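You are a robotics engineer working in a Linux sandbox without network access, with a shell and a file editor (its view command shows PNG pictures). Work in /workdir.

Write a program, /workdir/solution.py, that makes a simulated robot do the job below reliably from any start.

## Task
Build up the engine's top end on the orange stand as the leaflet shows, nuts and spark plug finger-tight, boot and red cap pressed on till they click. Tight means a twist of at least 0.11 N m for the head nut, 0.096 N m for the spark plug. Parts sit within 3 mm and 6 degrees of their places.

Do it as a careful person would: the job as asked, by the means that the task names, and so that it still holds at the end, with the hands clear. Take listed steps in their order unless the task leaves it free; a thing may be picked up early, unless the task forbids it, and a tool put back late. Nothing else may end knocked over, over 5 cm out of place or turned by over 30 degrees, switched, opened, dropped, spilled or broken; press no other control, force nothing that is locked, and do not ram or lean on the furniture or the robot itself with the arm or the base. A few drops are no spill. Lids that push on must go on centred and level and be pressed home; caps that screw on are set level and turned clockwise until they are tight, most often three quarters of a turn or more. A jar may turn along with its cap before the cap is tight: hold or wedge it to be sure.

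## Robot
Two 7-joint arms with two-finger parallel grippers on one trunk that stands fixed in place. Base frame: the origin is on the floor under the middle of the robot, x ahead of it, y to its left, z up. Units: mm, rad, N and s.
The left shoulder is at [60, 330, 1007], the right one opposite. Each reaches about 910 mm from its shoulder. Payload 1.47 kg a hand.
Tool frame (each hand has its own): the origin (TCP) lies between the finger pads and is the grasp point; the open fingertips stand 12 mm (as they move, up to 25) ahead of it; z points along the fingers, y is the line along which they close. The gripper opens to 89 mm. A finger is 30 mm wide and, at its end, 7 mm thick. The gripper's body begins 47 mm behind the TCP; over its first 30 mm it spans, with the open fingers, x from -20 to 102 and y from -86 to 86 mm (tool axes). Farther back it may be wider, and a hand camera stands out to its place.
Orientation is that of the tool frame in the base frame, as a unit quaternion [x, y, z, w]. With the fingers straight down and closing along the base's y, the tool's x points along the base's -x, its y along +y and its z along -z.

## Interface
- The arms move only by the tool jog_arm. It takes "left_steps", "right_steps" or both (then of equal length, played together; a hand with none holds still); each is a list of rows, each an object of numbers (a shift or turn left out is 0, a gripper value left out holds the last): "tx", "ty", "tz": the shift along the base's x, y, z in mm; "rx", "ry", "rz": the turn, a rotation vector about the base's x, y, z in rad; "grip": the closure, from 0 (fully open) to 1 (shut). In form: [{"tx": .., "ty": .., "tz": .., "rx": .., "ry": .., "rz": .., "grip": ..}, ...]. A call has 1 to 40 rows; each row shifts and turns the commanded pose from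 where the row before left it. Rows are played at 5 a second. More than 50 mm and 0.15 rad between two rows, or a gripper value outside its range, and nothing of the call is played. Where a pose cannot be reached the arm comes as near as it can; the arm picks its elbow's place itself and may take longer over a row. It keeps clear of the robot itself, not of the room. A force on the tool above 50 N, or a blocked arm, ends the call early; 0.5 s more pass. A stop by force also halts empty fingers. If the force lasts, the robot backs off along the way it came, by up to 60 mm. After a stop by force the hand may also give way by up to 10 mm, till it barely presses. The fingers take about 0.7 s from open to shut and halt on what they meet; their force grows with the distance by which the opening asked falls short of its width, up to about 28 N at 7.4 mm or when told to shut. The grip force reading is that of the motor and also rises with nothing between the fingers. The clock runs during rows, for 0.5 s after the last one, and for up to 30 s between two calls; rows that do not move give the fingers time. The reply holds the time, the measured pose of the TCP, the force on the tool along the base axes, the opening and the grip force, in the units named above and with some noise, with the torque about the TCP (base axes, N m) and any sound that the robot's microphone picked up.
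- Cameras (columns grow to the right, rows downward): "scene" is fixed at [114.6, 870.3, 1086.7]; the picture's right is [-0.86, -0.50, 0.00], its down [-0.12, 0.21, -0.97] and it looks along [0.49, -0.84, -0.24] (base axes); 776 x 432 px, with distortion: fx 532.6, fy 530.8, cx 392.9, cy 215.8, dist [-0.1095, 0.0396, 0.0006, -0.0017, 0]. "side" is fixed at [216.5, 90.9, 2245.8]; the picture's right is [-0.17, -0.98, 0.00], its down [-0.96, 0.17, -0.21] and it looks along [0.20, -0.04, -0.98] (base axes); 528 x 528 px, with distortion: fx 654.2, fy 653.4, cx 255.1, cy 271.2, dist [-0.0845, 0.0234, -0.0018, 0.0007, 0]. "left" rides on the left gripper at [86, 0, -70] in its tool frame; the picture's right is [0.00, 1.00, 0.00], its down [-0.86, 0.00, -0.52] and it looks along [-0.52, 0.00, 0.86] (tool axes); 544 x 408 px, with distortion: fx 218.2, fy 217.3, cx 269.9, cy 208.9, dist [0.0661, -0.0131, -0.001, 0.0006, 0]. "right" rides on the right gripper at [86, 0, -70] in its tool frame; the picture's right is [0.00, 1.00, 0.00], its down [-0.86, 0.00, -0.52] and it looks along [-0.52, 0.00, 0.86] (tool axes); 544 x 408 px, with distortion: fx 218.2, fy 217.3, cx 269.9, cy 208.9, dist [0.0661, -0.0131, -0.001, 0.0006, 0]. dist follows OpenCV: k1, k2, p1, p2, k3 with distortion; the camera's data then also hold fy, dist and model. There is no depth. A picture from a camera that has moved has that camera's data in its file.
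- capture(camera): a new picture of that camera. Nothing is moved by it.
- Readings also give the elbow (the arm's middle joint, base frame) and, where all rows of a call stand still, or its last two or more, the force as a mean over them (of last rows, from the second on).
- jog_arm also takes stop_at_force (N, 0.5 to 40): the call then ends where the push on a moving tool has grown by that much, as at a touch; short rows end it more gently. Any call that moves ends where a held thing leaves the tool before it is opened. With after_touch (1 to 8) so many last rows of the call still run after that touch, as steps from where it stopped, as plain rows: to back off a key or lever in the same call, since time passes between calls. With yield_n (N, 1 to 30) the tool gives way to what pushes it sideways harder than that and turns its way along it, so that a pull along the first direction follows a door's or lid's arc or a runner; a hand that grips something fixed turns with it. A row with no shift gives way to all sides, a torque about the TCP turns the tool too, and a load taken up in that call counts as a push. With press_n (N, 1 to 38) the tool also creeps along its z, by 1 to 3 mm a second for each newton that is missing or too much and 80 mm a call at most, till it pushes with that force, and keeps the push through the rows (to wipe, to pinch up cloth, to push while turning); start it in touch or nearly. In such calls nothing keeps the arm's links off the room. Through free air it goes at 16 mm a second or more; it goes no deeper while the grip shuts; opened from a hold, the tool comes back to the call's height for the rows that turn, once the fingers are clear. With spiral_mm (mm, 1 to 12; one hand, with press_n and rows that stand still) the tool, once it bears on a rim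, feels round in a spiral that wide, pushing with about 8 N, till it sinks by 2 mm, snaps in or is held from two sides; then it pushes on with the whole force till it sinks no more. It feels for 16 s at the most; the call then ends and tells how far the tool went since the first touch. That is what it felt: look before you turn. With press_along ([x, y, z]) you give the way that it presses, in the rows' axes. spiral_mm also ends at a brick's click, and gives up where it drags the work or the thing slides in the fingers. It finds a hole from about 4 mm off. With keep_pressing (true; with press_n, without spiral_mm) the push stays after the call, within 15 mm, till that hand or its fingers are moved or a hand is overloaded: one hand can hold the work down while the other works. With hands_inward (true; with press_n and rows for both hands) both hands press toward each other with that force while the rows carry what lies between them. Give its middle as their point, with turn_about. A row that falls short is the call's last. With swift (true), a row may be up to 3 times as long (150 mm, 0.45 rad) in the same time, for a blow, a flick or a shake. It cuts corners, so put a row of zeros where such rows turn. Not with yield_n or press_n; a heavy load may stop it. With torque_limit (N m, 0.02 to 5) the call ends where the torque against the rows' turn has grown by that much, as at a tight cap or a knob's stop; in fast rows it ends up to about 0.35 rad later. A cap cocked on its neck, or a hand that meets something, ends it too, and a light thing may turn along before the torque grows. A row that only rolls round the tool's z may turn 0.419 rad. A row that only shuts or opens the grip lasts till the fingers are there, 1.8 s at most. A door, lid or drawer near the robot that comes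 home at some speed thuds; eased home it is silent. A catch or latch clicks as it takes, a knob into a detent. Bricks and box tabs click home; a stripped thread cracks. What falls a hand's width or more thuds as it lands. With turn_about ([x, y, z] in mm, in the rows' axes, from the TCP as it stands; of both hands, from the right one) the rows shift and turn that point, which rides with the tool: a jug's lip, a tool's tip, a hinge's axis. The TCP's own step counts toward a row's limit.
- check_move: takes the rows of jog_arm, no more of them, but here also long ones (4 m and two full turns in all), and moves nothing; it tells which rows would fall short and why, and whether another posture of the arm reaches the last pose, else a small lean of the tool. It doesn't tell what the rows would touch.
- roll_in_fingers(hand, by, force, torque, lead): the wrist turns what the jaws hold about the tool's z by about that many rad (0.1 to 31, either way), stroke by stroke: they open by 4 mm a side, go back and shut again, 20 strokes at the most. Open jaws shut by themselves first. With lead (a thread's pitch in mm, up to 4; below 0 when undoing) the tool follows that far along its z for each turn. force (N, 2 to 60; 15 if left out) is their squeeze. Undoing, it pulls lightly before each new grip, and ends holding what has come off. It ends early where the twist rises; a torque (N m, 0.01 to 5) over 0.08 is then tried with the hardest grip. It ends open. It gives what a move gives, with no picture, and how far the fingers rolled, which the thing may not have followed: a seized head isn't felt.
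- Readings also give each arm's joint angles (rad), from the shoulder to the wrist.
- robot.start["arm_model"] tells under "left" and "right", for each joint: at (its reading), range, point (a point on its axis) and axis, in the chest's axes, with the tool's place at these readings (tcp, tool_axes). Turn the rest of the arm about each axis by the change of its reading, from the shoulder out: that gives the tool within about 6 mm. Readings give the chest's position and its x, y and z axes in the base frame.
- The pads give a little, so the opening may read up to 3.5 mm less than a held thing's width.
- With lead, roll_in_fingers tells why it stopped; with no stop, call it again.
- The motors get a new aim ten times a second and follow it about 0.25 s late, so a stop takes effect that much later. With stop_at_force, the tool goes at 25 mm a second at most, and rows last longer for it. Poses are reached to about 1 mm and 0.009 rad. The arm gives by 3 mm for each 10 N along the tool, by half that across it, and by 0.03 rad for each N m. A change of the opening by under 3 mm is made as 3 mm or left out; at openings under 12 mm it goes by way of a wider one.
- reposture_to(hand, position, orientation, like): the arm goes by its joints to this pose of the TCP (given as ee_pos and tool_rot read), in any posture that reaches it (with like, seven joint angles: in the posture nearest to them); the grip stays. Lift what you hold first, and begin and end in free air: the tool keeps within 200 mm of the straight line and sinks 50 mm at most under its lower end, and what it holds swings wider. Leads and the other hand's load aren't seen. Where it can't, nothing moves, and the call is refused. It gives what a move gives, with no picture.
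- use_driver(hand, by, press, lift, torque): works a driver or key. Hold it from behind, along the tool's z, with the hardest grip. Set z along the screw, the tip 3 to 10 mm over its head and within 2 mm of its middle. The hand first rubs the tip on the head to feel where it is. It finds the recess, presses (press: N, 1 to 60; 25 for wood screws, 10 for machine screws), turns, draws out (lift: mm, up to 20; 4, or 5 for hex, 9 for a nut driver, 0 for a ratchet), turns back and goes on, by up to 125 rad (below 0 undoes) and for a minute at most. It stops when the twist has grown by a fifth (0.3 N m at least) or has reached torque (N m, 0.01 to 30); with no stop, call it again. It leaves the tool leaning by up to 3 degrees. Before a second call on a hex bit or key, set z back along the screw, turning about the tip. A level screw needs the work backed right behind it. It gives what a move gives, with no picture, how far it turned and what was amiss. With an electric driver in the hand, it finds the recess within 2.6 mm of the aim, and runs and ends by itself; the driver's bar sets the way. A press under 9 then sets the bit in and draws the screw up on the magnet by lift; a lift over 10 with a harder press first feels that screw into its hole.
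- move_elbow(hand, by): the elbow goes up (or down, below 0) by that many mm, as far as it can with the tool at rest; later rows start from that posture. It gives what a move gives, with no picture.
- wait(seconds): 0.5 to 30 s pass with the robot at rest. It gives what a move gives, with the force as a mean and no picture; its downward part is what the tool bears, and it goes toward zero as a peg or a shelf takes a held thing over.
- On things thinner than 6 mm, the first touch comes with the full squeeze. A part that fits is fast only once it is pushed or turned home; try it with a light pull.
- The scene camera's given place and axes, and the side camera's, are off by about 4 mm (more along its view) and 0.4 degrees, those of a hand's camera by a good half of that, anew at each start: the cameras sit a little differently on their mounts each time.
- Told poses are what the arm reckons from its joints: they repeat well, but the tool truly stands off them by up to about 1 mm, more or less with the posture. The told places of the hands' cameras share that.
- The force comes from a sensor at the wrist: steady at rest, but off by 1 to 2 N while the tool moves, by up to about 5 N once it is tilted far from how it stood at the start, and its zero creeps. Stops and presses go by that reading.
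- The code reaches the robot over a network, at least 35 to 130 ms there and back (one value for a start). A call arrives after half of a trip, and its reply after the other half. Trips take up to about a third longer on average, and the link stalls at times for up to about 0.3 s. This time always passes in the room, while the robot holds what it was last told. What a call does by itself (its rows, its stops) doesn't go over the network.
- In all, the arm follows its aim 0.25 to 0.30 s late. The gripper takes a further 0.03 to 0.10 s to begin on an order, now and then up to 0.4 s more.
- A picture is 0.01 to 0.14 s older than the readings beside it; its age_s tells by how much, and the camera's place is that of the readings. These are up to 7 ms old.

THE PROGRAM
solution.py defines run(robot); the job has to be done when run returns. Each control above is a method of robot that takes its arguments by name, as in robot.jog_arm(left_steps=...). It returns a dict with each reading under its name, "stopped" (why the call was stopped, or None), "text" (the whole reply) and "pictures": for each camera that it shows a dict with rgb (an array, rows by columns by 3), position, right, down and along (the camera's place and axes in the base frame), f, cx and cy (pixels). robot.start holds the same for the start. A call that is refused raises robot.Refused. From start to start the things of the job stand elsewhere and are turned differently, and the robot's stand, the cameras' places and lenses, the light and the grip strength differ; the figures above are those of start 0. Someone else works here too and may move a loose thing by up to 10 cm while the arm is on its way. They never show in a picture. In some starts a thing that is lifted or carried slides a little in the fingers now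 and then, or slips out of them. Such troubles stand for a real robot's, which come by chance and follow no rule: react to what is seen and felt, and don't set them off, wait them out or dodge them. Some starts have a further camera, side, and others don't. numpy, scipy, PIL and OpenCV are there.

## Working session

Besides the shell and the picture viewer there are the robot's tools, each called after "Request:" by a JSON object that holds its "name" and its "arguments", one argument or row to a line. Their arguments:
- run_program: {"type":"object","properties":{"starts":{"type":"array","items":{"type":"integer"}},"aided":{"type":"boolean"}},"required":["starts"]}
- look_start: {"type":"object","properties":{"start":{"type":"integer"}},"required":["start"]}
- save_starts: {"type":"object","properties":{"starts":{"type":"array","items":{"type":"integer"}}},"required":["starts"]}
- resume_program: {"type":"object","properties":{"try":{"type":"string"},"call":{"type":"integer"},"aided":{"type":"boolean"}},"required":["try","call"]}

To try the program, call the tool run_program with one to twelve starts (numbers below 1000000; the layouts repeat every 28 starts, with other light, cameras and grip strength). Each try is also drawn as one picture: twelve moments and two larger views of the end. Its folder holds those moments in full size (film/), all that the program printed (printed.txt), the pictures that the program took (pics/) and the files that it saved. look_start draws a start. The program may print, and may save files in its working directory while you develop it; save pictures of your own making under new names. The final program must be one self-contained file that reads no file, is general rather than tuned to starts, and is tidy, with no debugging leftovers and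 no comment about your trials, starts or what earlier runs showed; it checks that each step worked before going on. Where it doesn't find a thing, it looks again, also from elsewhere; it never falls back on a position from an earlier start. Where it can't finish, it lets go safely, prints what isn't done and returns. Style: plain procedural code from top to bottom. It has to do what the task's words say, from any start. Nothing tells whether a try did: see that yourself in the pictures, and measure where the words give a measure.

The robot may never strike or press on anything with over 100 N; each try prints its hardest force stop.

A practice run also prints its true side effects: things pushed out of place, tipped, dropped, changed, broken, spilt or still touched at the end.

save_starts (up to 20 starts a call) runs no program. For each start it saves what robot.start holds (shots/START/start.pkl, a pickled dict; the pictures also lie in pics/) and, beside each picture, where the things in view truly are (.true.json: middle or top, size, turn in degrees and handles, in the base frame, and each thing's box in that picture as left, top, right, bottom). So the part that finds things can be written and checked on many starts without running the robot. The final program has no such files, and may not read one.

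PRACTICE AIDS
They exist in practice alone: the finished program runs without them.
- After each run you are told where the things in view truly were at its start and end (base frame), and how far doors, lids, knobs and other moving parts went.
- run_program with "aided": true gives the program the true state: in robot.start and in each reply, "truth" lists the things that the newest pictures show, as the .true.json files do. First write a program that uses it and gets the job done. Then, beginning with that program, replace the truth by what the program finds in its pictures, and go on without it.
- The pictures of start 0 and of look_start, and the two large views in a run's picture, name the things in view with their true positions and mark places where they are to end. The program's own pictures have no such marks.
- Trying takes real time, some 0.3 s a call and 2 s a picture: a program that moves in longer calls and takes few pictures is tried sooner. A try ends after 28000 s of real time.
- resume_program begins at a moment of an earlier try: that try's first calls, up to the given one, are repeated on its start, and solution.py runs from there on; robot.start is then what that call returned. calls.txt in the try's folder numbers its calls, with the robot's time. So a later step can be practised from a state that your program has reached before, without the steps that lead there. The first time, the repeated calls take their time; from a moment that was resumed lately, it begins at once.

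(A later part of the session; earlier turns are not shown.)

View /workdir/tmp/a.png

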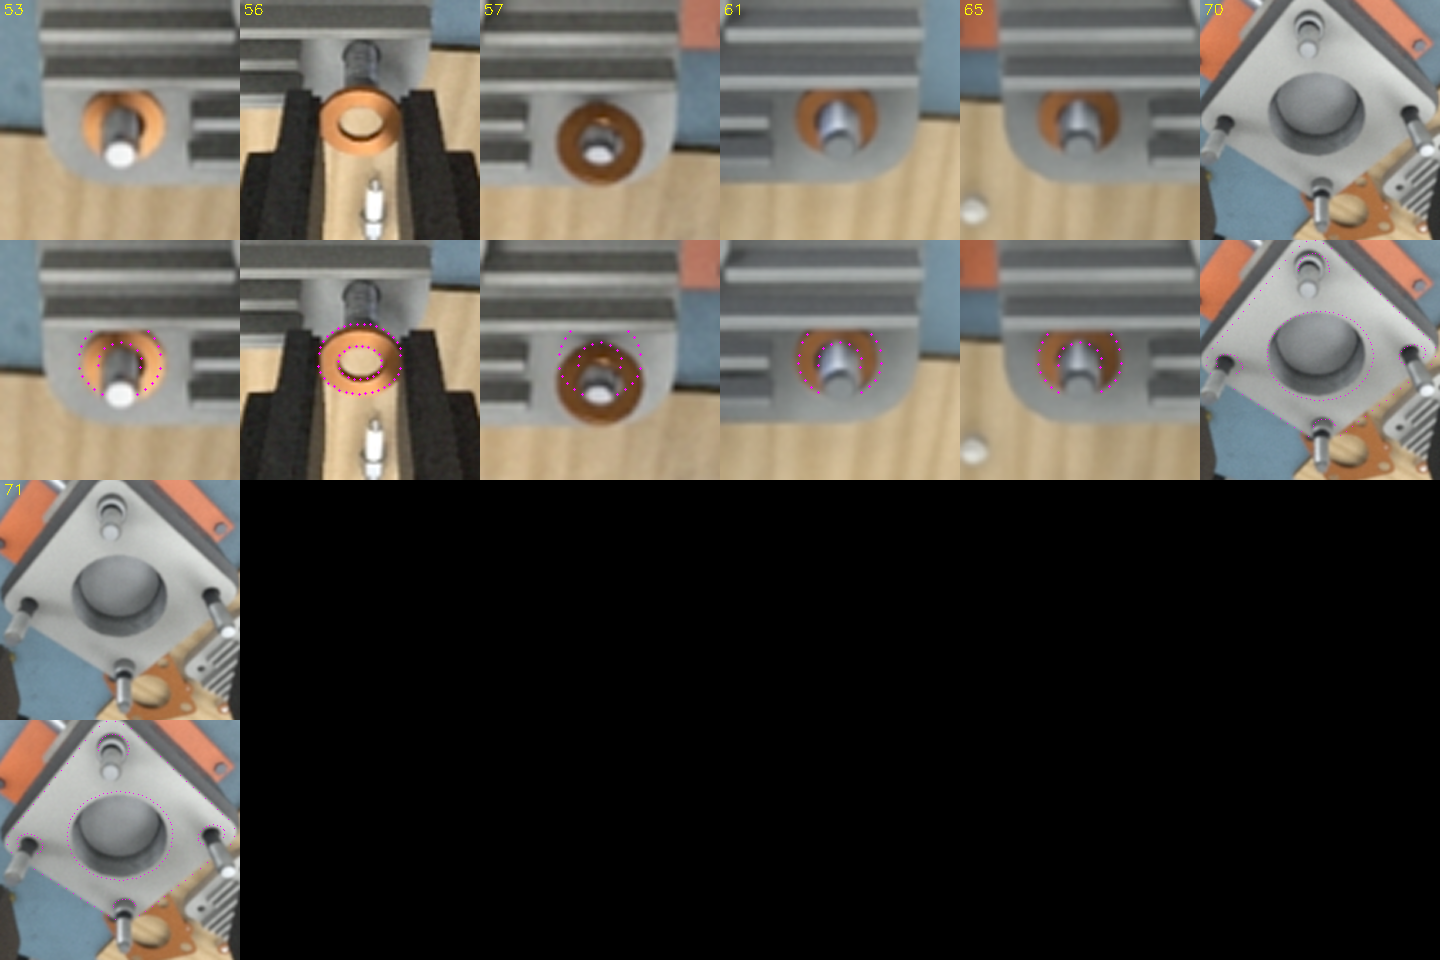

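```bash
cd /workdir; wc -l src/*; cat src/i_steps.py
```

```text
   114 src/a_geometry.py
   218 src/b_vision.py
   149 src/c_models.py
   289 src/d_find.py
   123 src/e_space.py
   384 src/f_plan.py
   158 src/g_motion.py
   279 src/h_look.py
   489 src/i_steps.py
  2203 total

# ---------------------------------------------------------------- handling the parts

def approach(job, plan, goal):
    """Brings the hand over a part, looking at it from nearer each time. Returns the plan as it then stands."""
    item, height = plan["item"], 60
    for _ in range(6):
        hand, pose, opening = plan["hand"], plan["pose"], plan["opening"]
        if height > 30:
            travel(job, hand, clear_over(job, hand, shifted(pose, UP * height), opening, 15), opening, [pose])
        else:
            above = shifted(pose, UP * height)
            move(job, hand, frame(np.r_[above[:2, 3], tool_pose(job, hand)[2, 3]], above[:3, :3]), 0.7)
            if feel_down(job, hand, tool_pose(job, hand)[2, 3] - above[2, 3], 5):
                move(job, hand, shifted(tool_pose(job, hand), UP * 20))
        look_again(job, hand, item)
        plan = best_plan(job, item, goal, [hand], pose) or best_plan(job, item, goal)
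        if plan is None:
            raise Missed(f"the {item['kind']} can't be taken as it lies")
        near = (plan["hand"] == hand and apart(plan["pose"][:3, :3], pose[:3, :3]) < 18
                and np.linalg.norm((plan["pose"] - pose)[:2, 3]) < 16)
        if near and height < 60:
            return plan
        height = 24 if near else 60
    raise Missed(f"the {item['kind']} can't be made out")


def pick(job, plan, goal):
    """Takes a part and lifts it."""
    plan = approach(job, plan, goal)
    hand, item, pose, width = plan["hand"], plan["item"], plan["pose"], plan["width"]
    way = unit(UP - pose[2, 1] * pose[:3, 1])
    item.update(views=[], confirmed=False, tries=item.get("tries", 0) + 1)
    job["tried"].append(pose)
    if abs(opening_of(job, hand) - plan["opening"]) > 2:
        play(job, hand, [closure(plan["opening"])])
    thin = GRIPS[item["kind"]][0]["thin"]
    settle(job, hand, shifted(pose, 22 * way), 0.5 if thin else 0.9)
    touched = feel_down(job, hand, (tool_pose(job, hand) - pose)[:3, 3] @ way + 4 * plan["touching"], 4, way)
    if touched and height_of(job, hand) - pose[2, 3] > 3 + fingertip(opening_of(job, hand)) - fingertip(width):
        move(job, hand, shifted(pose, 40 * way), 0.4)
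        raise Missed(f"the fingers met something beside the {item['kind']}")
    if thin and not touched:
        settle(job, hand, pose, 0.6, (1, 1, 1))
    taken = tool_pose(job, hand)
    hold = frame((np.linalg.inv(taken) @ pose)[:3, 3] * [1, 0, 1]) @ np.linalg.inv(pose) @ levelled(item)
    asked = width - 5 if plan["touching"] else width - 7 if width > 80 else 0
    bear_down = [row(-2.5 * way), row()] + [closure(width + by) for by in (5, 2, -1) if width + by < plan["opening"] - 3]
    play(job, hand, bear_down * bool(touched and plan["touching"]) + [closure(asked)])
    least = 8 if item.get("rough") else max(asked + 2.5, width - (11 if item["kind"] in CLICKING else 7))
    if not least < opening_of(job, hand) < width + 3:
        play(job, hand, [closure(plan["opening"])] + [row(10 * way)] * 4)
        raise Missed(f"the fingers didn't get hold of the {item['kind']}")
    job["load"] = dict(thing(item["kind"], hold), hand=hand, width=width, asked=asked, rested=item["pose"],
                       taken=taken, tries=item["tries"])
    play(job, hand, [row(8 * way)] * 2 + [row(15 * UP)] * 2)
    job["parts"] = [other for other in job["parts"] if other is not item]


def release_pose(job, goal):
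    """The tool's best pose for bringing its load to one of the goal's targets."""
    load = job["load"]
    pose = best_release(job, free_space(job, everything(job)), load["hand"], np.linalg.inv(load["pose"])[None],
                        np.array([load["width"]]), np.zeros(1), goal, slack=2)[2]
    if pose is None:
        raise Missed(f"the {load['kind']} can't be put down as it is held")
    return pose


def let_go(job, rise):
    """Opens the fingers a little and lifts them off the load. Returns where that was let go."""
    load, job["load"] = job["load"], None
    hand = load["hand"]
    pose = tool_pose(job, hand) @ load["pose"]
    count = int(rise // 12) + 1
    play(job, hand, [closure(load["width"] + 7), row(), row(4 * UP)] + [row(rise / count * UP)] * count)
    return pose


def lay_down(job, goal=None):
    """Lays the load down at a goal. With none, it goes back where it was taken, unless that was on the engine."""
    load = job["load"]
    if goal is None and load["rested"][2, 3] < job["bench"] + 40:
        pose = load["taken"]
    else:
        pose = release_pose(job, goal or goal_aside(job, dict(load, pose=load["rested"])))
    travel(job, load["hand"], shifted(pose, 25 * UP), onward=[pose])
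    settle(job, load["hand"], shifted(pose, 20 * UP), 0.9)
    feel_down(job, load["hand"], 21, 3)
    target = pose @ load["pose"]
    let_go(job, 35)
    job["parts"].append(dict(thing(load["kind"], target), views=[], tries=0 if goal else load["tries"]))


def set_aside(job, item, onward=None):
    """Moves a part to where it is out of the way and easy to take."""
    plan, goal = plan_aside(job, item, onward)
    if plan is None:
        return False
    pick(job, plan, goal)
    lay_down(job, goal)
    return True


def drag(job, item):
    """Drags a part under the fingertips to where it can be taken. False if there is no such way."""
    plan = plan_drag(job, item)
    if plan is None:
        return False
    hand, opening, pose, target = plan
    travel(job, hand, clear_over(job, hand, shifted(pose, 50 * UP), opening, 15), opening, [pose])
    planned = dict(item)
    look_again(job, hand, item)
    if np.linalg.norm(middle_of(item) - middle_of(planned)) > 4:
        return True
    settle(job, hand, shifted(pose, middle_of(item) - middle_of(planned) + 15 * UP), 0.9)
    feel_down(job, hand, 19, 3)
    way = [dragged(planned, target, share) @ tool_pose(job, hand) for share in np.linspace(0, 1, 5)]
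    play(job, hand, rows_along(way, 0.15), press_n=6, press_along=[0, 0, -1])
    play(job, hand, [row(5 * UP)] + [row(15 * UP)] * 3)
    item.update(pose=target, views=[], tries=0, reviewed=False)
    look_again(job, hand, item)
    return True


def line_up(job, task):
    """Brings the load just over its place, by sight. Returns the tool's pose at the seat and where to let go."""
    load, over = job["load"], UP * (task["entry"] + 8)
    hand, pose = load["hand"], release_pose(job, goal_of(job, task))
    for attempt in range(5):
        travel(job, hand, shifted(pose, over), onward=[pose])
        view = look(job, hand)
        sight_load(job, view)
        if (pose @ load["pose"])[2, 2] < 0 and task["kind"] != "dowel":
            raise Missed(f"the {task['kind']} is upside down")
        if not sight_engine(job, [view], task["seat"][:3, 3] + UP * task["entry"]) and attempt == 0:
            find_engine_again(job)
            pose = release_pose(job, goal_of(job, task))
            continue
        poses = alike(task["kind"], job["engine"]["pose"] @ task["seat"], 1) @ np.linalg.inv(load["pose"])
        before, pose = pose, poses[apart(poses[:, :3, :3], pose[:3, :3]).argmin()]
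        space = free_space(job, everything(job))
        drop = -headroom(space, pose[None], min(load["width"] + 6, OPEN), load["width"], slack=2)[0][0]
        if drop > task["drop"] + 4:
            pose = release_pose(job, goal_of(job, task))
        elif np.linalg.norm((pose - before)[:3, 3]) < 5 + attempt and apart(pose[:3, :3], before[:3, :3]) < 4 + attempt:
            settle(job, hand, shifted(pose, over - 2 * UP))
            return pose, float(np.clip(drop, 0, task["drop"]))
    raise Missed(f"the {task['kind']} can't be lined up")


def feel_round(job, hand, press):
    """Feels for the hole under the load and pushes it in. Returns the reply."""
    return call(job, "jog_arm", **{hand + "_steps": [row()] * 3}, press_n=press, spiral_mm=3, press_along=[0, 0, -1])


def lower(job, task, seat_z, drop):
    """Lowers the load toward its seat, feeling round where it bears on a rim. Tells whether it got there."""
    hand, kind = job["load"]["hand"], task["kind"]
    loose = kind in ("dowel", "washer") or drop > 8.2
    level = seat_z + (drop if loose else min(drop, 5))
    for _ in range(8):
        before = height_of(job, hand)
        feel_down(job, hand, before - (level if loose else seat_z - 3), 2 if kind == "washer" else 4)
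        if height_of(job, hand) < level + 2:
            return True
        if before - height_of(job, hand) < 1.5:
            before = height_of(job, hand)
            in_hole = task["press"] and feel_round(job, hand, task["press"])["stopped"]
            sunk = before - height_of(job, hand)
            if height_of(job, hand) < level + (4 if in_hole and sunk < 1 else 2):
                return True
            if sunk < 1:
                return False
    return False


def push_on(job, task, seat_z):
    """Pushes the held cap or boot onto its place. Tells whether it is on, clicked home or not."""
    hand = job["load"]["hand"]
    job["clicked"] = False
    feel_down(job, hand, height_of(job, hand) - seat_z - 1, 4)
    for press in (task["press"], 35):
        if not job["clicked"]:
            feel_round(job, hand, press)
    return job["clicked"] or height_of(job, hand) < seat_z + 5


def press_home(job, task):
    """Presses the cap or the boot with the shut fingers till it clicks."""
    hand = job["turner"]
    top = carry(job["engine"]["pose"] @ task["seat"], UP * 2 * MODELS[task["kind"]]["middle"][2])
    pose = frame(top + UP * (fingertip(4) + 15), turn("z", bearing(top - job["shoulders"][hand])) @ DOWN)
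    travel(job, hand, pose, 4)
    feel_down(job, hand, 17, 4)
    play(job, hand, [row()] * 8, press_n=35)
    move(job, hand, shifted(pose, 10 * UP), 0.4)
    if not job["clicked"]:
        print(f"the {task['kind']} was pressed, but no click was heard")


def rub_home(job, task, pose):
    """Rubs a gasket that hangs on a dowel from its pose down into its place, under the fingertips."""
    hand, seat = job["turner"], job["engine"]["pose"] @ task["seat"]
    poses = alike(task["kind"], seat) @ frame(UP * (task["entry"] + fingertip(76) + 10), DOWN)
    over = poses[np.abs(twist(job["shoulders"][hand], poses)).argmin()]
    travel(job, hand, over, 76)
    settle(job, hand, over)
    feel_down(job, hand, task["entry"] + 10, 4)
    way = [dragged(thing(task["kind"], pose), seat, share) @ tool_pose(job, hand) for share in (0, 1)]
    play(job, hand, [row()] * 3 + rows_along(way, 0.05) + [row()] * 3, press_n=5, press_along=[0, 0, -1])
    for _ in range(2):
        if height_of(job, hand) > seat[2, 3] + GASKET + fingertip(76) + 2:
            feel_round(job, hand, task["press"])
    move(job, hand, over, 0.4)


def put(job, task):
    """Brings the load into its place on the engine and lets go of it."""
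    hand = job["load"]["hand"]
    for _ in range(3):
        pose, drop = line_up(job, task)
        if push_on(job, task, pose[2, 3]) if task["kind"] in CLICKING else lower(job, task, pose[2, 3], drop):
            let_go(job, min(pose[2, 3] + task["entry"] + 35 - height_of(job, hand), 70))
            return
        now = tool_pose(job, hand)
        move(job, hand, shifted(now, UP * (pose[2, 3] + task["entry"] + 8 - now[2, 3])), 0.3)
    raise Missed(f"the {task['kind']} doesn't go into its place")


def check_seat(job, hand, task, seat, rolls=(None, -60, 60)):
    """Looks whether a part sits at a seat (a pose in the engine's frame); else it is a loose part again.

    It looks with the tool rolled so far from facing outward; for None, from where the hand is.
    """
    kind, engine, views, found = task["kind"], job["engine"], [], None
    shape = with_part(engine["model"], kind, seat)
    for roll in rolls:
        if roll is not None:
            place = (engine["pose"] @ seat)[:3, 3]
            over = frame(place, turn("z", bearing(place - job["shoulders"][hand]) + roll) @ DOWN)
            over[2, 3] = job["bench"] + max(STUD_TOP, seat[2, 3] + 2 * MODELS[kind]["middle"][2]) + 35
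            travel(job, hand, clear_over(job, hand, over, opening_of(job, hand), 15))
        view = look(job, hand)
        sight_engine(job, [view], seat[:3, 3], shape)
        views.append(in_frame(view, engine["pose"]))
        found = seen_at(job, kind, seat, views)
        if found and np.linalg.norm((found["pose"] - seat)[:3, 3]) < 2.5 and found["pose"][2, 2] > 0.994:
            return
        on_studs = found and np.linalg.norm((found["pose"] - seat)[:2, 3]) < 3
        if on_studs and kind == "washer":
            return  # the nut takes it down
        if on_studs and kind.endswith("gasket") and roll != rolls[-1]:
            rub_home(job, task, engine["pose"] @ found["pose"])
            views = []
    if found:
        job["parts"].append(dict(found, pose=engine["pose"] @ found["pose"], views=[]))
    raise Missed(f"the {kind} isn't seen in its place")


def stroke(job, hand, opening):
    """Takes a new grip and turns clockwise. Returns the angle (rad) and the twist (N m); None if nothing is there."""
    back = 2.65 - (1 if hand == "left" else -1) * job["now"][hand + "_joint angles"][6]
    count = int(abs(back) // 0.415) + 1
    play(job, hand, [closure(opening)] + [row(spin=UP * back / count)] * count + [row(), closure(0)])
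    if opening_of(job, hand) < 9:
        return None
    start, twists = job["now"][hand + "_joint angles"][6], [0.0]
    if play(job, hand, [row(spin=UP * -0.415)] * 13, torque_limit=0.12):
        for count in (3, 1, 1, 1, 1):
            play(job, hand, [row(spin=UP * -0.05)] * count)
            twists.append(job["now"][hand + "_moment"][2])
            if twists[-1] > 0.18:
                break
    return abs(job["now"][hand + "_joint angles"][6] - start), max(twists)


def screw_down(job, task):
    """Turns a nut or the plug clockwise with the fingers, stroke by stroke, until it is tight."""
    kind, hand, engine = task["kind"], job["turner"], job["engine"]
    opening, tips = 23 if kind == "nut" else 27, job["bench"] + HEAD_FOOT + HEAD + 4.2
    top = task["seat"] @ frame(UP * (2 * MODELS[kind]["middle"][2] + 6 + fingertip(opening)))
    rotation = turn("z", bearing((engine["pose"] @ top)[:3, 3] - job["shoulders"][hand]) + 40) @ DOWN
    for _ in range(3):
        hover = frame((engine["pose"] @ top)[:3, 3], rotation)
        travel(job, hand, hover, opening)
        if not sight_engine(job, [look(job, hand)], task["seat"][:3, 3], with_part(engine["model"], kind, task["seat"])):
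            find_engine_again(job)
        elif np.linalg.norm((engine["pose"] @ top - hover)[:3, 3]) < 6:
            break
    hover = frame((engine["pose"] @ top)[:3, 3], rotation)
    settle(job, hand, hover)
    feel_down(job, hand, height_of(job, hand) - fingertip(opening) - tips, 4)
    turned, twisted = 0.0, 0.0
    while turned < 65 and twisted < 0.14 and height_of(job, hand) < tips + fingertip(opening) + 5:
        result = stroke(job, hand, opening)
        if result is None:
            break
        turned, twisted = turned + max(result[0], 2), result[1]
    count = int((hover[2, 3] - tips - 20) // 10) + 1
    play(job, hand, [closure(opening), row()] + [row(10 * UP)] * count)
    if twisted < 0.14:
        check_seat(job, hand, task, task["seat"])
        job["parts"].append(dict(thing(kind, engine["pose"] @ task["seat"]), views=[]))
        raise Missed(f"the {kind} doesn't take the thread")
    if turned < 25:
        check_seat(job, hand, task, task["tight"])


def choose(job, task):
    """The plan for the easiest of the parts that a step could use, or None."""
    goal, plans = goal_of(job, task), []
    usable = [item for item in job["parts"]
              if item["kind"] == task["kind"] and item.get("tries", 0) < 3 and not item.get("rough")]
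    for item in sorted(usable, key=lambda item: -item["score"]):
        plans += [plan for plan in [best_plan(job, item, goal)] if plan]
        if plans and plans[-1]["cost"] < 3:
            break
    return min(plans, key=lambda plan: plan["cost"] + plan["item"].get("tries", 0), default=None)


def make_room(job, task):
    """Does something about parts that can't be fitted as they lie. False if there is nothing to be done.

    It lays one of them aside, looks at one from near, lays a neighbour aside, takes one roughly or drags one away.
    """
    stuck = [item for item in job["parts"] if item["kind"] == task["kind"]]
    if any(set_aside(job, item, goal_of(job, task)) for item in stuck if item.get("tries", 0) < 4):
        return True
    for item in stuck:
        if not item.get("reviewed"):
            item["reviewed"] = True
            hand = min(HANDS, key=lambda hand: np.linalg.norm(job["shoulders"][hand] - middle_of(item)))
            stand_over(job, hand, middle_of(item) + (-25, 0, 150))
            look_again(job, hand, item)
            return True
    for item in stuck:
        for other in neighbours(job["parts"], middle_of(item), 75):
            in_way = other["kind"] not in (item["kind"], "washer") and not can_take(job, item, everything(job, item))
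            if in_way and can_take(job, item, [one for one in everything(job, item) if one is not other]):
                if set_aside(job, other):
                    return True
    for item in stuck:
        item["tries"] = 0
        if item["kind"] in LYING_RADIUS and not item.get("rough"):
            item["rough"] = True
            return True
    return any(drag(job, item) for item in stuck if middle_of(item)[2] < job["bench"] + 40)


def install(job, task, plan):
    """Takes a part, puts it in its place and makes it fast. One that slips out over its place may fall into it."""
    pick(job, plan, goal_of(job, task))
    hand, job["clicked"] = job["load"]["hand"], False
    try:
        put(job, task)
    except Missed as reason:
        away = (tool_pose(job, hand) - job["engine"]["pose"] @ task["seat"])[:2, 3]
        if job["load"] or np.linalg.norm(away) > 60:
            raise
        print(f"{reason} over its place")
        check_seat(job, hand, task, task["seat"], (0, -60, 60))
    if task["kind"] in CLICKING and not job["clicked"]:
        hand = job["turner"]
        press_home(job, task)
    if task["kind"] in ("nut", "plug"):
        screw_down(job, task)
    else:
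        check_seat(job, hand, task, task["seat"])
    job["engine"]["model"] = with_part(job["engine"]["model"], task["kind"], task["tight"])


def do_step(job, task):
    """Fits one part, trying again where a try goes wrong."""
    dead_ends = 0
    for attempt in range(24):
        try:
            if job["load"]:
                lay_down(job)
            if attempt in (9, 17) or not any(item["kind"] == task["kind"] for item in job["parts"]):
                search(job)
            if not any(item["kind"] == task["kind"] for item in job["parts"]):
                raise Failed(f"no {task['kind']} can be found")
            plan = choose(job, task)
            if plan:
                install(job, task, plan)
                return
            if not make_room(job, task):
                dead_ends += 1
                if dead_ends > 3:
                    break
                search(job)
        except Missed as reason:
            print(f"{reason}; trying again")
    raise Failed(f"the {task['kind']} couldn't be fitted")


def slide_stand(job, shift):
    """Draws the stand nearer by the engine's piston."""
    engine, options = job["engine"], []
    for hand, angle, (lean, z) in itertools.product(HANDS, range(0, 360, 90), ((0, 118), (10, 120), (20, 130))):
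        pose = engine["pose"] @ frame(UP * z, turn("z", angle) @ turn("y", -lean) @ DOWN)
        options.append((awkwardness(job, hand, pose[None], 198 - z)[0] + lean / 15, hand, pose, 198 - z))
    _, hand, pose, over = min(options, key=lambda option: option[0])
    travel(job, hand, shifted(pose, UP * over), 62)
    before = engine["pose"]
    if not sight_engine(job, [look(job, hand)], (0, 0, 117)):
        find_engine_again(job)
        return
    pose = engine["pose"] @ np.linalg.inv(before) @ pose
    settle(job, hand, shifted(pose, UP * over))
    feel_down(job, hand, over, 6)
    play(job, hand, [closure(0)])
    start = tool_pose(job, hand)
    if start[2, 3] < pose[2, 3] + 6 and 42 < opening_of(job, hand) < 52:
        move(job, hand, shifted(start, shift + 4 * unit(shift)), 0.2)
        engine["pose"] = shifted(engine["pose"], (tool_pose(job, hand) - start)[:3, 3] * LEVEL)
        move(job, hand, shifted(tool_pose(job, hand), -3 * unit(shift)))
    play(job, hand, [closure(62), row()] + [row(UP * over / 6)] * 6)
    sight_engine(job, [look(job, hand)])


def in_the_way(job, shift):
    """The parts that the stand would run into, or that would lie too near the built engine to be taken."""
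    engine, shape = job["engine"], job["engine"]["model"]
    for task in STEPS:
        shape = with_part(shape, task["kind"], task["tight"])
    built = thing("engine", shifted(engine["pose"], shift), shape)
    return [item for item in neighbours(job["parts"], built["pose"][:3, 3], 150 + np.linalg.norm(shift))
            if shift.any() and highest_within(free_space(job, [item]), swept_plate(engine, shift)) > job["bench"] + 1
            or is_round(item["kind"]) and not can_take(job, item, job["boards"] + [built])]


def bring_in_reach(job):
    """Makes sure that one hand can stand straight over every stud, as it must to turn the nuts."""
    for _ in range(8):
        job["turner"], shift = best_slide(job)
        shift *= np.linalg.norm(shift) >= 8
        try:
            if any(set_aside(job, item) for item in in_the_way(job, shift)):
                continue
            if not shift.any():
                return
            slide_stand(job, shift)
        except Missed as reason:
            print(f"{reason}; trying again")
            if job["load"]:
                lay_down(job)


def order_washers(job):
    """Lets the studs that are farthest from the washers have the first choice among them."""
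    places = [middle_of(item) for item in job["parts"] if item["kind"] == "washer"]
    steps = [index for index, task in enumerate(job["to do"]) if task["kind"] == "washer"]
    job["to do"][steps[0]:steps[-1] + 1] = sorted(
        (job["to do"][index] for index in steps),
        key=lambda task: -sum(np.linalg.norm((job["engine"]["pose"] @ task["seat"])[:3, 3] - place) for place in places))


def finish(job):
    """Lays down what is still held and takes both hands clear."""
    try:
        if job["load"]:
            lay_down(job)
        for hand in HANDS:
            park(job, hand)
    except (Missed, job["robot"].Refused) as reason:
        print(f"the hands can't be taken clear: {reason}")


def run(robot):
    chest = np.array(robot.start["chest position"], float)
    job = {"robot": robot, "now": dict(robot.start), "load": None, "clicked": False, "cameras": {}, "to do": list(STEPS),
           "shoulders": {"left": chest + (60, 330, 0), "right": chest + (60, -330, 0)},
           "banned": {hand: [] for hand in HANDS}, "tried": [], "mistakes": [],
           "offsets": np.array([(60, 60, 40), (-50, -70, 60), (0, 110, 90)]),
           "bench": chest[2] - 267, "low": np.array([0.0, -700.0]), "high": np.array([1000.0, 700.0]),
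           "engine": None, "boards": [], "clutter": [], "parts": []}
    try:
        survey(job)
        bring_in_reach(job)
        order_washers(job)
        while job["to do"]:
            do_step(job, job["to do"][0])
            print(f"fitted: {job['to do'].pop(0)['kind']}")
    except (Failed, Missed, robot.Refused) as reason:
        print(f"stopped: {reason}")
        print("not done: " + ", ".join(task["kind"] for task in job["to do"]))
    finish(job)
```

```bash
cd /workdir; cat src/h_look.py src/g_motion.py
```

```text
# ---------------------------------------------------------------- looking

def snapshot(job, hand):
    """A hand camera's picture, with the fingers as they stand in it."""
    picture = call(job, "capture", camera=hand)["pictures"][hand]
    fingers = thing("fingers", tool_pose(job, hand), model(finger_solids(max(opening_of(job, hand), 4))))
    return {"hand": hand, "picture": picture, "own": [fingers]}


def view_of(job, shot):
    camera = job["cameras"][shot["hand"]]
    return make_view(shot["picture"], told_eye(shot["picture"]) @ camera["fix"], camera["cast"], shot["own"])


def look(job, hand):
    return view_of(job, snapshot(job, hand))


def stand_over(job, hand, place):
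    """Brings a hand's camera to look straight down from a place, or from as near to it as is free."""
    shoulder = job["shoulders"][hand]
    place = np.r_[max(place[0], shoulder[0] + 330), place[1:]]
    rotation = turn("z", bearing(place - shoulder) / 2) @ turn("y", -31) @ DOWN
    pose = frame(place - rotation @ (86, 0, -70), rotation)
    travel(job, hand, clear_over(job, hand, pose, OPEN, 30), OPEN)


def look_down(job, hand, place):
    stand_over(job, hand, place)
    return snapshot(job, hand)


def calibrate(job, hand, shots):
    """Learns how a hand's camera truly sits and what cast it has, from pictures with open fingers."""
    pictures = [shot["picture"] for shot in shots]
    told = np.linalg.inv(shots[0]["own"][0]["pose"]) @ told_eye(pictures[0])
    job["cameras"][hand] = {"fix": np.linalg.inv(told) @ true_mount(pictures, told, 88.8),
                            "cast": np.median([colour_cast(picture["rgb"]) for picture in pictures], axis=0)}


def find_stand(job):
    """Finds the engine on its stand, and with it the bench's height, from high up."""
    for hand, offset in (("left", (540, -240, 125)), ("right", (540, 240, 125)),
                         ("left", (470, 0, 150)), ("right", (470, 0, 150))):
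        shot = look_down(job, hand, job["shoulders"][hand] + offset)
        job["cameras"].setdefault(hand, {"fix": np.eye(4), "cast": colour_cast(shot["picture"]["rgb"])})
        view = view_of(job, shot)
        low = np.round(view["eye"][:2, 3]) - (280, 400)
        for bench in job["bench"] + np.array([0, -20, 20, -40, 40]):
            pose, score = find_engine(MODELS["engine"], [view], bench, low, low + (680, 800))
            if score > 0.5:
                return frame(pose[:3, 3], turn("z", bearing(pose[:3, 0]))), shot
    raise Failed("the engine's stand can't be found")


def sight_engine(job, views, anchor=(0, 0, STUD_TOP), shape=None):
    """Brings the engine's pose up to date, so that it is truest at the anchor. False if it has gone from there."""
    engine, load = job["engine"], job["load"]
    others = neighbours(job["parts"], engine["pose"][:3, 3])
    if load:
        others.append(dict(load, pose=tool_pose(job, load["hand"]) @ load["pose"]))
    pose, score, in_sight = fit(shape or engine["model"], engine["pose"], views, [4, 4, 0.3, 0.1, 0.1, 3], others)
    glimpse = load and load["kind"] == "boot"  # the hand then hides all but the plug, which tells no distance
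    if score > 0.3 and (not glimpse or np.linalg.norm((pose - engine["pose"])[:2, 3]) > 3):
        rotation = turn("z", bearing(pose[:3, 0]))
        engine["pose"] = frame(np.r_[(carry(pose, anchor) - rotation @ anchor)[:2], job["bench"]], rotation)
    return score > 0.3 or bool(load and in_sight < 0.1)


def find_engine_again(job):
    """Looks for the engine from above with a free hand, for it may have been moved."""
    engine, views = job["engine"], []
    hands = [hand for hand in HANDS if not job["load"] or hand != job["load"]["hand"]]
    for hand, offset in itertools.product(hands, ((-70, 0, 370), (-30, 90, 350), (-30, -90, 350))):
        views.append(view_of(job, look_down(job, hand, engine["pose"][:3, 3] + offset)))
        if fit(engine["model"], engine["pose"], views, [1, 1, 0.3, 0.1, 0.1, 1])[1] > 0.4:
            return
        pose, score = find_engine(engine["model"], views, job["bench"], job["low"], job["high"])
        if score > 0.4:
            engine["pose"] = standing(pose[:3, 3], job["bench"], bearing(pose[:3, 0]))
            return
    raise Missed("the engine's stand can't be found")


def in_frame(view, pose):
    """A view with all its poses given in the frame of a pose."""
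    back = np.linalg.inv(pose)
    return dict(view, eye=back @ view["eye"], own=[dict(part, pose=back @ part["pose"]) for part in view["own"]])


def sweep(job, offset=(0, 0, 0)):
    """Pictures of the whole work place, by each hand of its side."""
    shots = []
    for hand, side in (("left", 1), ("right", -1)):
        spots = [(15, 0, 300), (20, 170, 265), (20, 370, 265), (-190, 370, 265), (-190, 170, 265), (-170, 0, 300)]
        for spot in spots if hand == "left" else spots[1:-1]:
            with contextlib.suppress(Missed):
                shots.append(look_down(job, hand, job["centre"] + np.multiply(spot, (1, side, 1)) + offset))
    return shots


def lacking(job, kind):
    """How many parts of a kind are still to be fitted but haven't been found."""
    return sum(task["kind"] == kind for task in job["to do"]) - sum(item["kind"] == kind for item in job["parts"])


def find_parts(job, views):
    """Finds anew all the parts that are still to be fitted. What near looks have shown at a place counts more."""
    def beside(item, others, within):
        return [other for other in others
                if other["kind"] == item["kind"] and np.linalg.norm(middle_of(other) - middle_of(item)) < within]

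    def doubts(item):
        return len(beside(item, job["mistakes"], 10))

    confirmed, job["parts"] = [item for item in job["parts"] if item.get("confirmed")], []
    without_plate = dict(job["engine"], model=model(job["engine"]["model"]["solids"][1:]))
    leaflets = [item for item in job["clutter"] if item["kind"] == "leaflet"]
    for engine, kind in itertools.product((job["engine"], without_plate), WANTED):
        wanted = lacking(job, kind)
        found = detect(job, kind, views, job["parts"] + leaflets + [engine], wanted + 3) if wanted else []
        for item in sorted((item for item in found if doubts(item) < 2), key=doubts)[:wanted]:
            same = [other for other in beside(item, confirmed, 5)
                    if abs(other["pose"][:3, 2] @ item["pose"][:3, 2]) > 0.95 and kind in LYING_RADIUS]
            job["parts"].append(same[0] if same else dict(item, views=views_of(views, middle_of(item), 3)))


def search(job, views=()):
    """Looks over the work place, from other places each time, until every part that is needed is found."""
    views = list(views)
    for _ in job["offsets"]:
        if views and not any(lacking(job, kind) for kind in WANTED):
            return
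        job["offsets"] = np.roll(job["offsets"], -1, axis=0)
        views += [view_of(job, shot) for shot in sweep(job, job["offsets"][-1])]
        find_parts(job, views)


def feel_board(job):
    """How much higher a board is than it was seen, by touch."""
    options = [(hand, frame(place + UP * (fingertip(20) + 18), turn("z", bearing(place - shoulder)) @ DOWN))
               for place in free_places(job, everything(job), 30, 30) for hand, shoulder in job["shoulders"].items()]
    if not options:
        return 0.0
    hand, pose = min(options, key=lambda way: awkwardness(job, way[0], way[1][None], 30)[0] + way[1][1, 3] / 1000)
    travel(job, hand, pose, 20)
    touched = feel_down(job, hand, 36, 4)
    error = height_of(job, hand) - fingertip(opening_of(job, hand)) - GIVE - job["bench"] - BOARD
    move(job, hand, shifted(pose, 15 * UP), 0.5)
    return error if touched else 0.0


def map_bench(job, views, engine):
    """Finds the boards, the parts and what else is on the bench, with the engine at this pose."""
    job.update(engine=thing("engine", standing(engine[:3, 3], engine[2, 3], bearing(engine[:3, 0]))), bench=engine[2, 3])
    job["boards"] = find_boards(views, job["engine"], job["low"], job["high"])
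    job["floor"] = free_space(job, job["boards"])["bare"]
    find_parts(job, views)
    job["clutter"] = find_clutter(job, views, job["parts"] + [job["engine"]])


def survey(job):
    """Finds everything on the bench. The bench's height is taken from the engine at first, then felt."""
    pose, overview = find_stand(job)
    job.update(engine=thing("engine", pose), centre=pose[:3, 3], bench=pose[2, 3],
               low=np.round(pose[:2, 3]) - (400, 620), high=np.round(pose[:2, 3]) + (360, 620))
    shots = sweep(job)
    for hand in HANDS:
        calibrate(job, hand, [shot for shot in shots if shot["hand"] == hand])
    views = [view_of(job, shot) for shot in shots + [overview]]
    pose = max((fit(MODELS["engine"], shifted(pose, UP * higher), views, [4, 4, 4, 0.05, 0.05, 3],
                    spans=(8, 6, 6, 4, 4, 3, 2, 2)) for higher in (0, -8, 8)), key=lambda result: result[1])[0]
    map_bench(job, views, pose)
    for offset in job["offsets"]:
        if len(job["boards"]) < 2:
            views += [view_of(job, shot) for shot in sweep(job, offset)]
            map_bench(job, views, pose)
    error = feel_board(job)
    views = [in_frame(view, frame(-UP * np.clip(error, -2.5, 2.5))) for view in views]
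    map_bench(job, views, fit(MODELS["engine"], shifted(pose, UP * error), views, [4, 4, 0.01, 0.05, 0.05, 3])[0])
    search(job, views)


def end_for_end(shape, pose):
    return pose @ frame(2 * shape["middle"], DOWN)


def other_poses(job, item):
    """How else a part could lie where it was seen, with how far off each guess may be and how likely it is."""
    kind, pose, place = item["kind"], item["pose"], middle_of(item)
    free, flat = [3, 3, 3, 10, 10, 10], [3, 3, 0.05, 0.1, 0.1, 10]
    options = [(pose, free, 0.0)]
    if kind == "barrel":
        options += [(pose @ frame(rotation=turn("z", angle)), free, -0.01) for angle in (90, 180, 270)]
    if kind in SYMMETRY:
        return options + [(settled(job, kind, pose), flat, 0.05)]
    floors = {ground(job, place + 10 * heading(way)) for way in range(0, 360, 45)}
    if kind == "cap" and len(floors) > 1:
        options += [(guess, free, 0.0) for guess in leaning(kind, place, job["bench"])]
    if kind == "washer":
        options += [(guess, [4, 4, 1.5, 25, 25, 25], -0.05) for guess in on_edge(place, ground(job, place))]
    if abs(pose[2, 2]) > 0.8 or kind not in LYING_RADIUS:
        return options + [(standing(place, z + 8 * (kind == "washer" and pose[2, 3] > z + 4)), flat, 0.1) for z in floors]
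    options.append((end_for_end(item["model"], pose), free, 0.0))
    return options + [(lying(kind, place, z, bearing(pose[:3, 2]) + turned), flat, 0.04 if kind == "plug" else 0.08)
                      for z in floors for turned in (0, 180)]


def look_again(job, hand, item):
    """Brings a part's pose up to date with a near picture. Ends the try if the part isn't there any more."""
    view, kind, shape = look(job, hand), item["kind"], item["model"]
    known = [other for other in job["parts"] + [job["engine"]] if other is not item]
    near, level = neighbours(known, middle_of(item)), [4, 4, 0.05, 0.1, 0.1, 8]
    score = fit(shape, item["pose"], [view], level, near)[1]
    if score < 0.5:
        fresh = detect(job, kind, [view], known, 1)
        if fresh and fresh[0]["rank"] > score + odds(job, kind, item["pose"], [view]) + 0.12:
            moved = np.linalg.norm(middle_of(fresh[0]) - middle_of(item)) > 6
            item.update(fresh[0], views=[] if moved else item["views"])
            near = neighbours(known, middle_of(item))
        elif score < LEAST_SCORE * (0.6 if item.get("confirmed") else 1):
            job["parts"] = [other for other in job["parts"] if other is not item]
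            job["mistakes"].append(item)
            raise Missed(f"the {kind} isn't where it was seen")
    item["views"] = item["views"][:2] + item["views"][2:][-1:] + [view]
    fits = [(fit(shape, guess, item["views"], spread, near, (4, 3, 2, 2)), bonus)
            for guess, spread, bonus in other_poses(job, item)]
    pose = max(((pose, score + bonus + odds(job, kind, pose, item["views"])) for (pose, score, _), bonus in fits),
               key=lambda option: option[1])[0]
    item["pose"], item["score"], _ = fit(shape, pose, [view], level, near, (4, 3, 2, 2))
    item["confirmed"] = True


def sight_load(job, view):
    """Corrects how the load sits in the fingers.

    One view tells little of a small thing's distance, so that is taken to have slid the way its weight pulls.
    """
    load = job["load"]
    shape, tool = load["model"], tool_pose(job, load["hand"])
    level = frame(tool[:3, 3], turn("z", bearing(tool[:3, 1]) - 90))
    view, guess = in_frame(view, level), np.linalg.inv(level) @ tool @ load["pose"]
    if is_round(load["kind"]):
        firm, slid, spans = [0.3, 0.2, 0.3, 0.3, 1, 0.3], [0.3, 0.2, 3, 0.3, 8, 0.3], (4, 3, 2, 2)
    else:
        firm, slid, spans = [2, 2, 2, 3, 3, 2], [3, 2, 3, 3, 8, 2], (8, 6, 4, 3, 2, 2)
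    if load["kind"] == "washer":
        slid[4] = 1.5
    options = [(fit(shape, guess, [view], firm, spans=spans), 0.12)]
    options += [(fit(shape, shifted(guess, -UP * by), [view], slid, spans=(8, 6, 4, 3, 2, 2)), 0.0) for by in (0, 4)]
    if load["kind"] in ("nut", "plug", "boot"):
        other_way = fit(shape, end_for_end(shape, guess), [view], slid, spans=spans)
        bore_up = load["kind"] == "nut" and bore_sign(view, other_way[0]) == 1
        options.append((other_way, 0.4 if bore_up else -0.15))
    (pose, score, _), bonus = max(options, key=lambda option: option[0][1] + option[1])
    if score + max(bonus, 0) > 0.35:
        load["pose"] = np.linalg.inv(tool) @ level @ pose


def dowel_shows(view, seat):
    """Whether a seated dowel's bright rim shows in front of its stud."""
    top = carry(seat, UP * 16)
    way = bearing(view["eye"][:3, 3] - top)
    arc = np.array([heading(way + angle) for angle in range(-40, 41, 10)])
    tops = top + np.outer(np.arange(-1, 1.1, 0.5), heading(way))[:, None]
    outer, inner = (sample(view["shades"]["light"], pixels(view, tops + radius * arc)).mean(1) for radius in (5.1, 2.0))
    return (outer - inner).max() > 0.12


def seen_at(job, kind, seat, views):
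    """The part that the views show at or near a seat, or None. All this is in the engine's frame."""
    if kind == "dowel":
        return thing(kind, seat) if dowel_shows(views[-1], seat) else None
    engine = dict(job["engine"], pose=np.eye(4))
    fits = [fit(MODELS[kind], shifted(seat, UP * higher), views, [1, 1, 3, 3, 3, 2], [engine], (4, 3, 2, 2))
            for higher in (0, 8)]
    pose, score, in_sight = max(fits, key=lambda result: result[1])
    return thing(kind, pose, score=score) if score > LEAST_SCORE and in_sight > 0.1 else None

# ---------------------------------------------------------------- moving the arms

def call(job, control, **arguments):
    """Uses one of the robot's controls and keeps its readings."""
    reply = getattr(job["robot"], control)(**arguments)
    job["now"].update(reply)
    job["clicked"] |= "heard: snap" in reply["text"]
    return reply


def tool_pose(job, hand):
    return frame(job["now"][hand + "_ee_pos"], Rotation.from_quat(job["now"][hand + "_tool_rot"]).as_matrix())


def height_of(job, hand):
    return job["now"][hand + "_ee_pos"][2]


def opening_of(job, hand):
    return job["now"][hand + "_opening"]


def row(shift=(0, 0, 0), spin=(0, 0, 0)):
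    return dict(zip(("tx", "ty", "tz", "rx", "ry", "rz"), map(float, np.r_[shift, spin])))


def closure(opening):
    return {"grip": float(np.clip(1 - opening / OPEN, 0, 1))}


def rows_along(poses, pace=1.0):
    """Even rows that lead through the poses; at pace 1 they are nearly as long as rows may be."""
    poses = np.array(poses)
    turns = Rotation.from_matrix(poses[:, :3, :3])
    effort = np.maximum(np.linalg.norm(np.diff(poses[:, :3, 3], axis=0), axis=1) / 45,
                        (turns[1:] * turns[:-1].inv()).magnitude() / 0.14)
    done = np.r_[0, np.cumsum(effort / pace + 1e-6)]
    marks = np.linspace(0, done[-1], int(np.ceil(done[-1])) + 1)
    places = np.array([np.interp(marks, done, poses[:, axis, 3]) for axis in range(3)]).T
    turns = Slerp(done, turns)(marks)
    return [row(*change) for change in zip(np.diff(places, axis=0), (turns[1:] * turns[:-1].inv()).as_rotvec())]


def play(job, hand, rows, **options):
    """Plays rows and tells why they were stopped, if they were. A load that left the fingers ends the try."""
    for start in range(0, len(rows), 40):
        stopped = call(job, "jog_arm", **{hand + "_steps": rows[start:start + 40]}, **options)["stopped"]
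        load = job["load"]
        if load and load["hand"] == hand and opening_of(job, hand) < load["asked"] + 2.5:
            job["load"] = None
            raise Missed(f"the {load['kind']} slipped out of the fingers")
        if stopped:
            return stopped
    return None


def move(job, hand, goal, pace=1.0, **options):
    return play(job, hand, rows_along([tool_pose(job, hand), goal], pace), **options)


def settle(job, hand, goal, within=0.5, weights=(1, 1, 0.3)):
    """Goes straight to a near pose and corrects until it is there."""
    for _ in range(4):
        now = tool_pose(job, hand)
        if np.linalg.norm((goal - now)[:3, 3] * weights) < within and apart(goal[:3, :3], now[:3, :3]) < 0.8:
            return
        move(job, hand, goal, 0.5)
    if np.linalg.norm((goal - tool_pose(job, hand))[:3, 3]) > 3:
        raise Missed("the arm fell short of its pose")


def feel_down(job, hand, by, force, way=UP):
    """Lowers the tool gently and tells whether it touched something. An early touch must be felt twice."""
    end = tool_pose(job, hand)[:3, 3] @ way - by
    for _ in range(3):
        count = max(int(np.ceil(by / 4)), 1)
        if not play(job, hand, [row(-way * by / count)] * count, stop_at_force=force):
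            return False
        before, by = by, tool_pose(job, hand)[:3, 3] @ way - end
        if by < 6 or before - by < 1.5:
            break
    return True


def moving_points(job, hand, opening):
    """Points on the hand, while its fingers go to an opening, and on its load."""
    narrow, wide = sorted(max(round(value), 4) for value in (opening, opening_of(job, hand)))
    points = list(hand_points(wide, narrow))
    if job["load"] and job["load"]["hand"] == hand:
        points.append(carry(job["load"]["pose"], surface(job["load"]["model"]["solids"], 8)))
    return np.vstack(points).astype(np.float32)


def clear_over(job, hand, pose, opening, by):
    """The pose, raised as far as it takes to be so much over all things, and drawn in to be in reach."""
    space, shoulder = free_space(job, everything(job)), job["shoulders"][hand]
    pose = shifted(pose, UP * max(by - gaps(space, "wide", pose[None], moving_points(job, hand, opening))[0], 0))
    return shifted(pose, unit((shoulder - pose[:3, 3]) * LEVEL) * max(5 - spare_reach(shoulder, pose), 0))


def falls_short(job, hand, poses):
    text = job["robot"].check_move(**{hand + "_steps": rows_along(poses, 3.0)[:40]})["text"]
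    return "would fall short" in text


def go(job, hand, goal, opening=None, onward=()):
    """Goes to a pose by a free way, with the fingers at an opening when it comes down.

    False if it can't, or if it couldn't go on from there to the onward poses.
    """
    start, shoulder, space = tool_pose(job, hand), job["shoulders"][hand], free_space(job, everything(job))
    points = moving_points(job, hand, opening or opening_of(job, hand))
    ways = [(route(space, shoulder, start, goal, points, pull), pull) for pull in (0, 70, 140)]
    for way, _ in sorted(ways, key=lambda option: option[0][:, 2, 3].max() + option[1] / 2):
        if falls_short(job, hand, [start, *way, goal, *onward]):
            continue
        rows = rows_along([start, way[0]], 0.8) + [row()] + rows_along(way) + [row()] + rows_along([way[-1], goal], 0.6)
        if opening:
            rows[len(rows) // 3].update(closure(opening))
        if play(job, hand, rows):
            raise Missed("the arm was stopped on its way")
        return np.linalg.norm((goal - tool_pose(job, hand))[:3, 3]) < 8
    return False


def home(job, hand):
    """A pose in free air in front of a hand's shoulder."""
    shoulder = job["shoulders"][hand]
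    return frame(shoulder + [330, np.sign(shoulder[1]) * 70, 20], DOWN)


def untangle(job, hand):
    """Brings an arm home by its joints, into the posture that it has at the start but with the wrist unrolled."""
    pose = tool_pose(job, hand)
    inward = unit((job["shoulders"][hand] - pose[:3, 3]) * LEVEL)
    move(job, hand, clear_over(job, hand, shifted(pose, 20 * UP), opening_of(job, hand), 70), 0.6)
    go(job, hand, frame(home(job, hand)[:3, 3] - 100 * inward, pose[:3, :3]))
    like = list(job["robot"].start[hand + "_joint angles"][:6]) + [0.0]
    call(job, "reposture_to", hand=hand, position=home(job, hand)[:3, 3].tolist(), like=like,
         orientation=Rotation.from_matrix(DOWN).as_quat().tolist())


def travel(job, hand, goal, opening=None, onward=()):
    """Goes to a pose, after the other hand has gone out of the way."""
    other = HANDS[hand == HANDS[0]]
    if np.linalg.norm((home(job, other) - tool_pose(job, other))[:3, 3]) > 40:
        park(job, other)
    if not go(job, hand, goal, opening, onward):
        untangle(job, hand)
        if not go(job, hand, goal, opening, onward):
            job["banned"][hand].append(goal)
            raise Missed("a pose is out of the arm's reach")


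def park(job, hand):
    if not go(job, hand, home(job, hand)) or job["now"][hand + "_joint angles"][5] < 0.3:
        untangle(job, hand)
```

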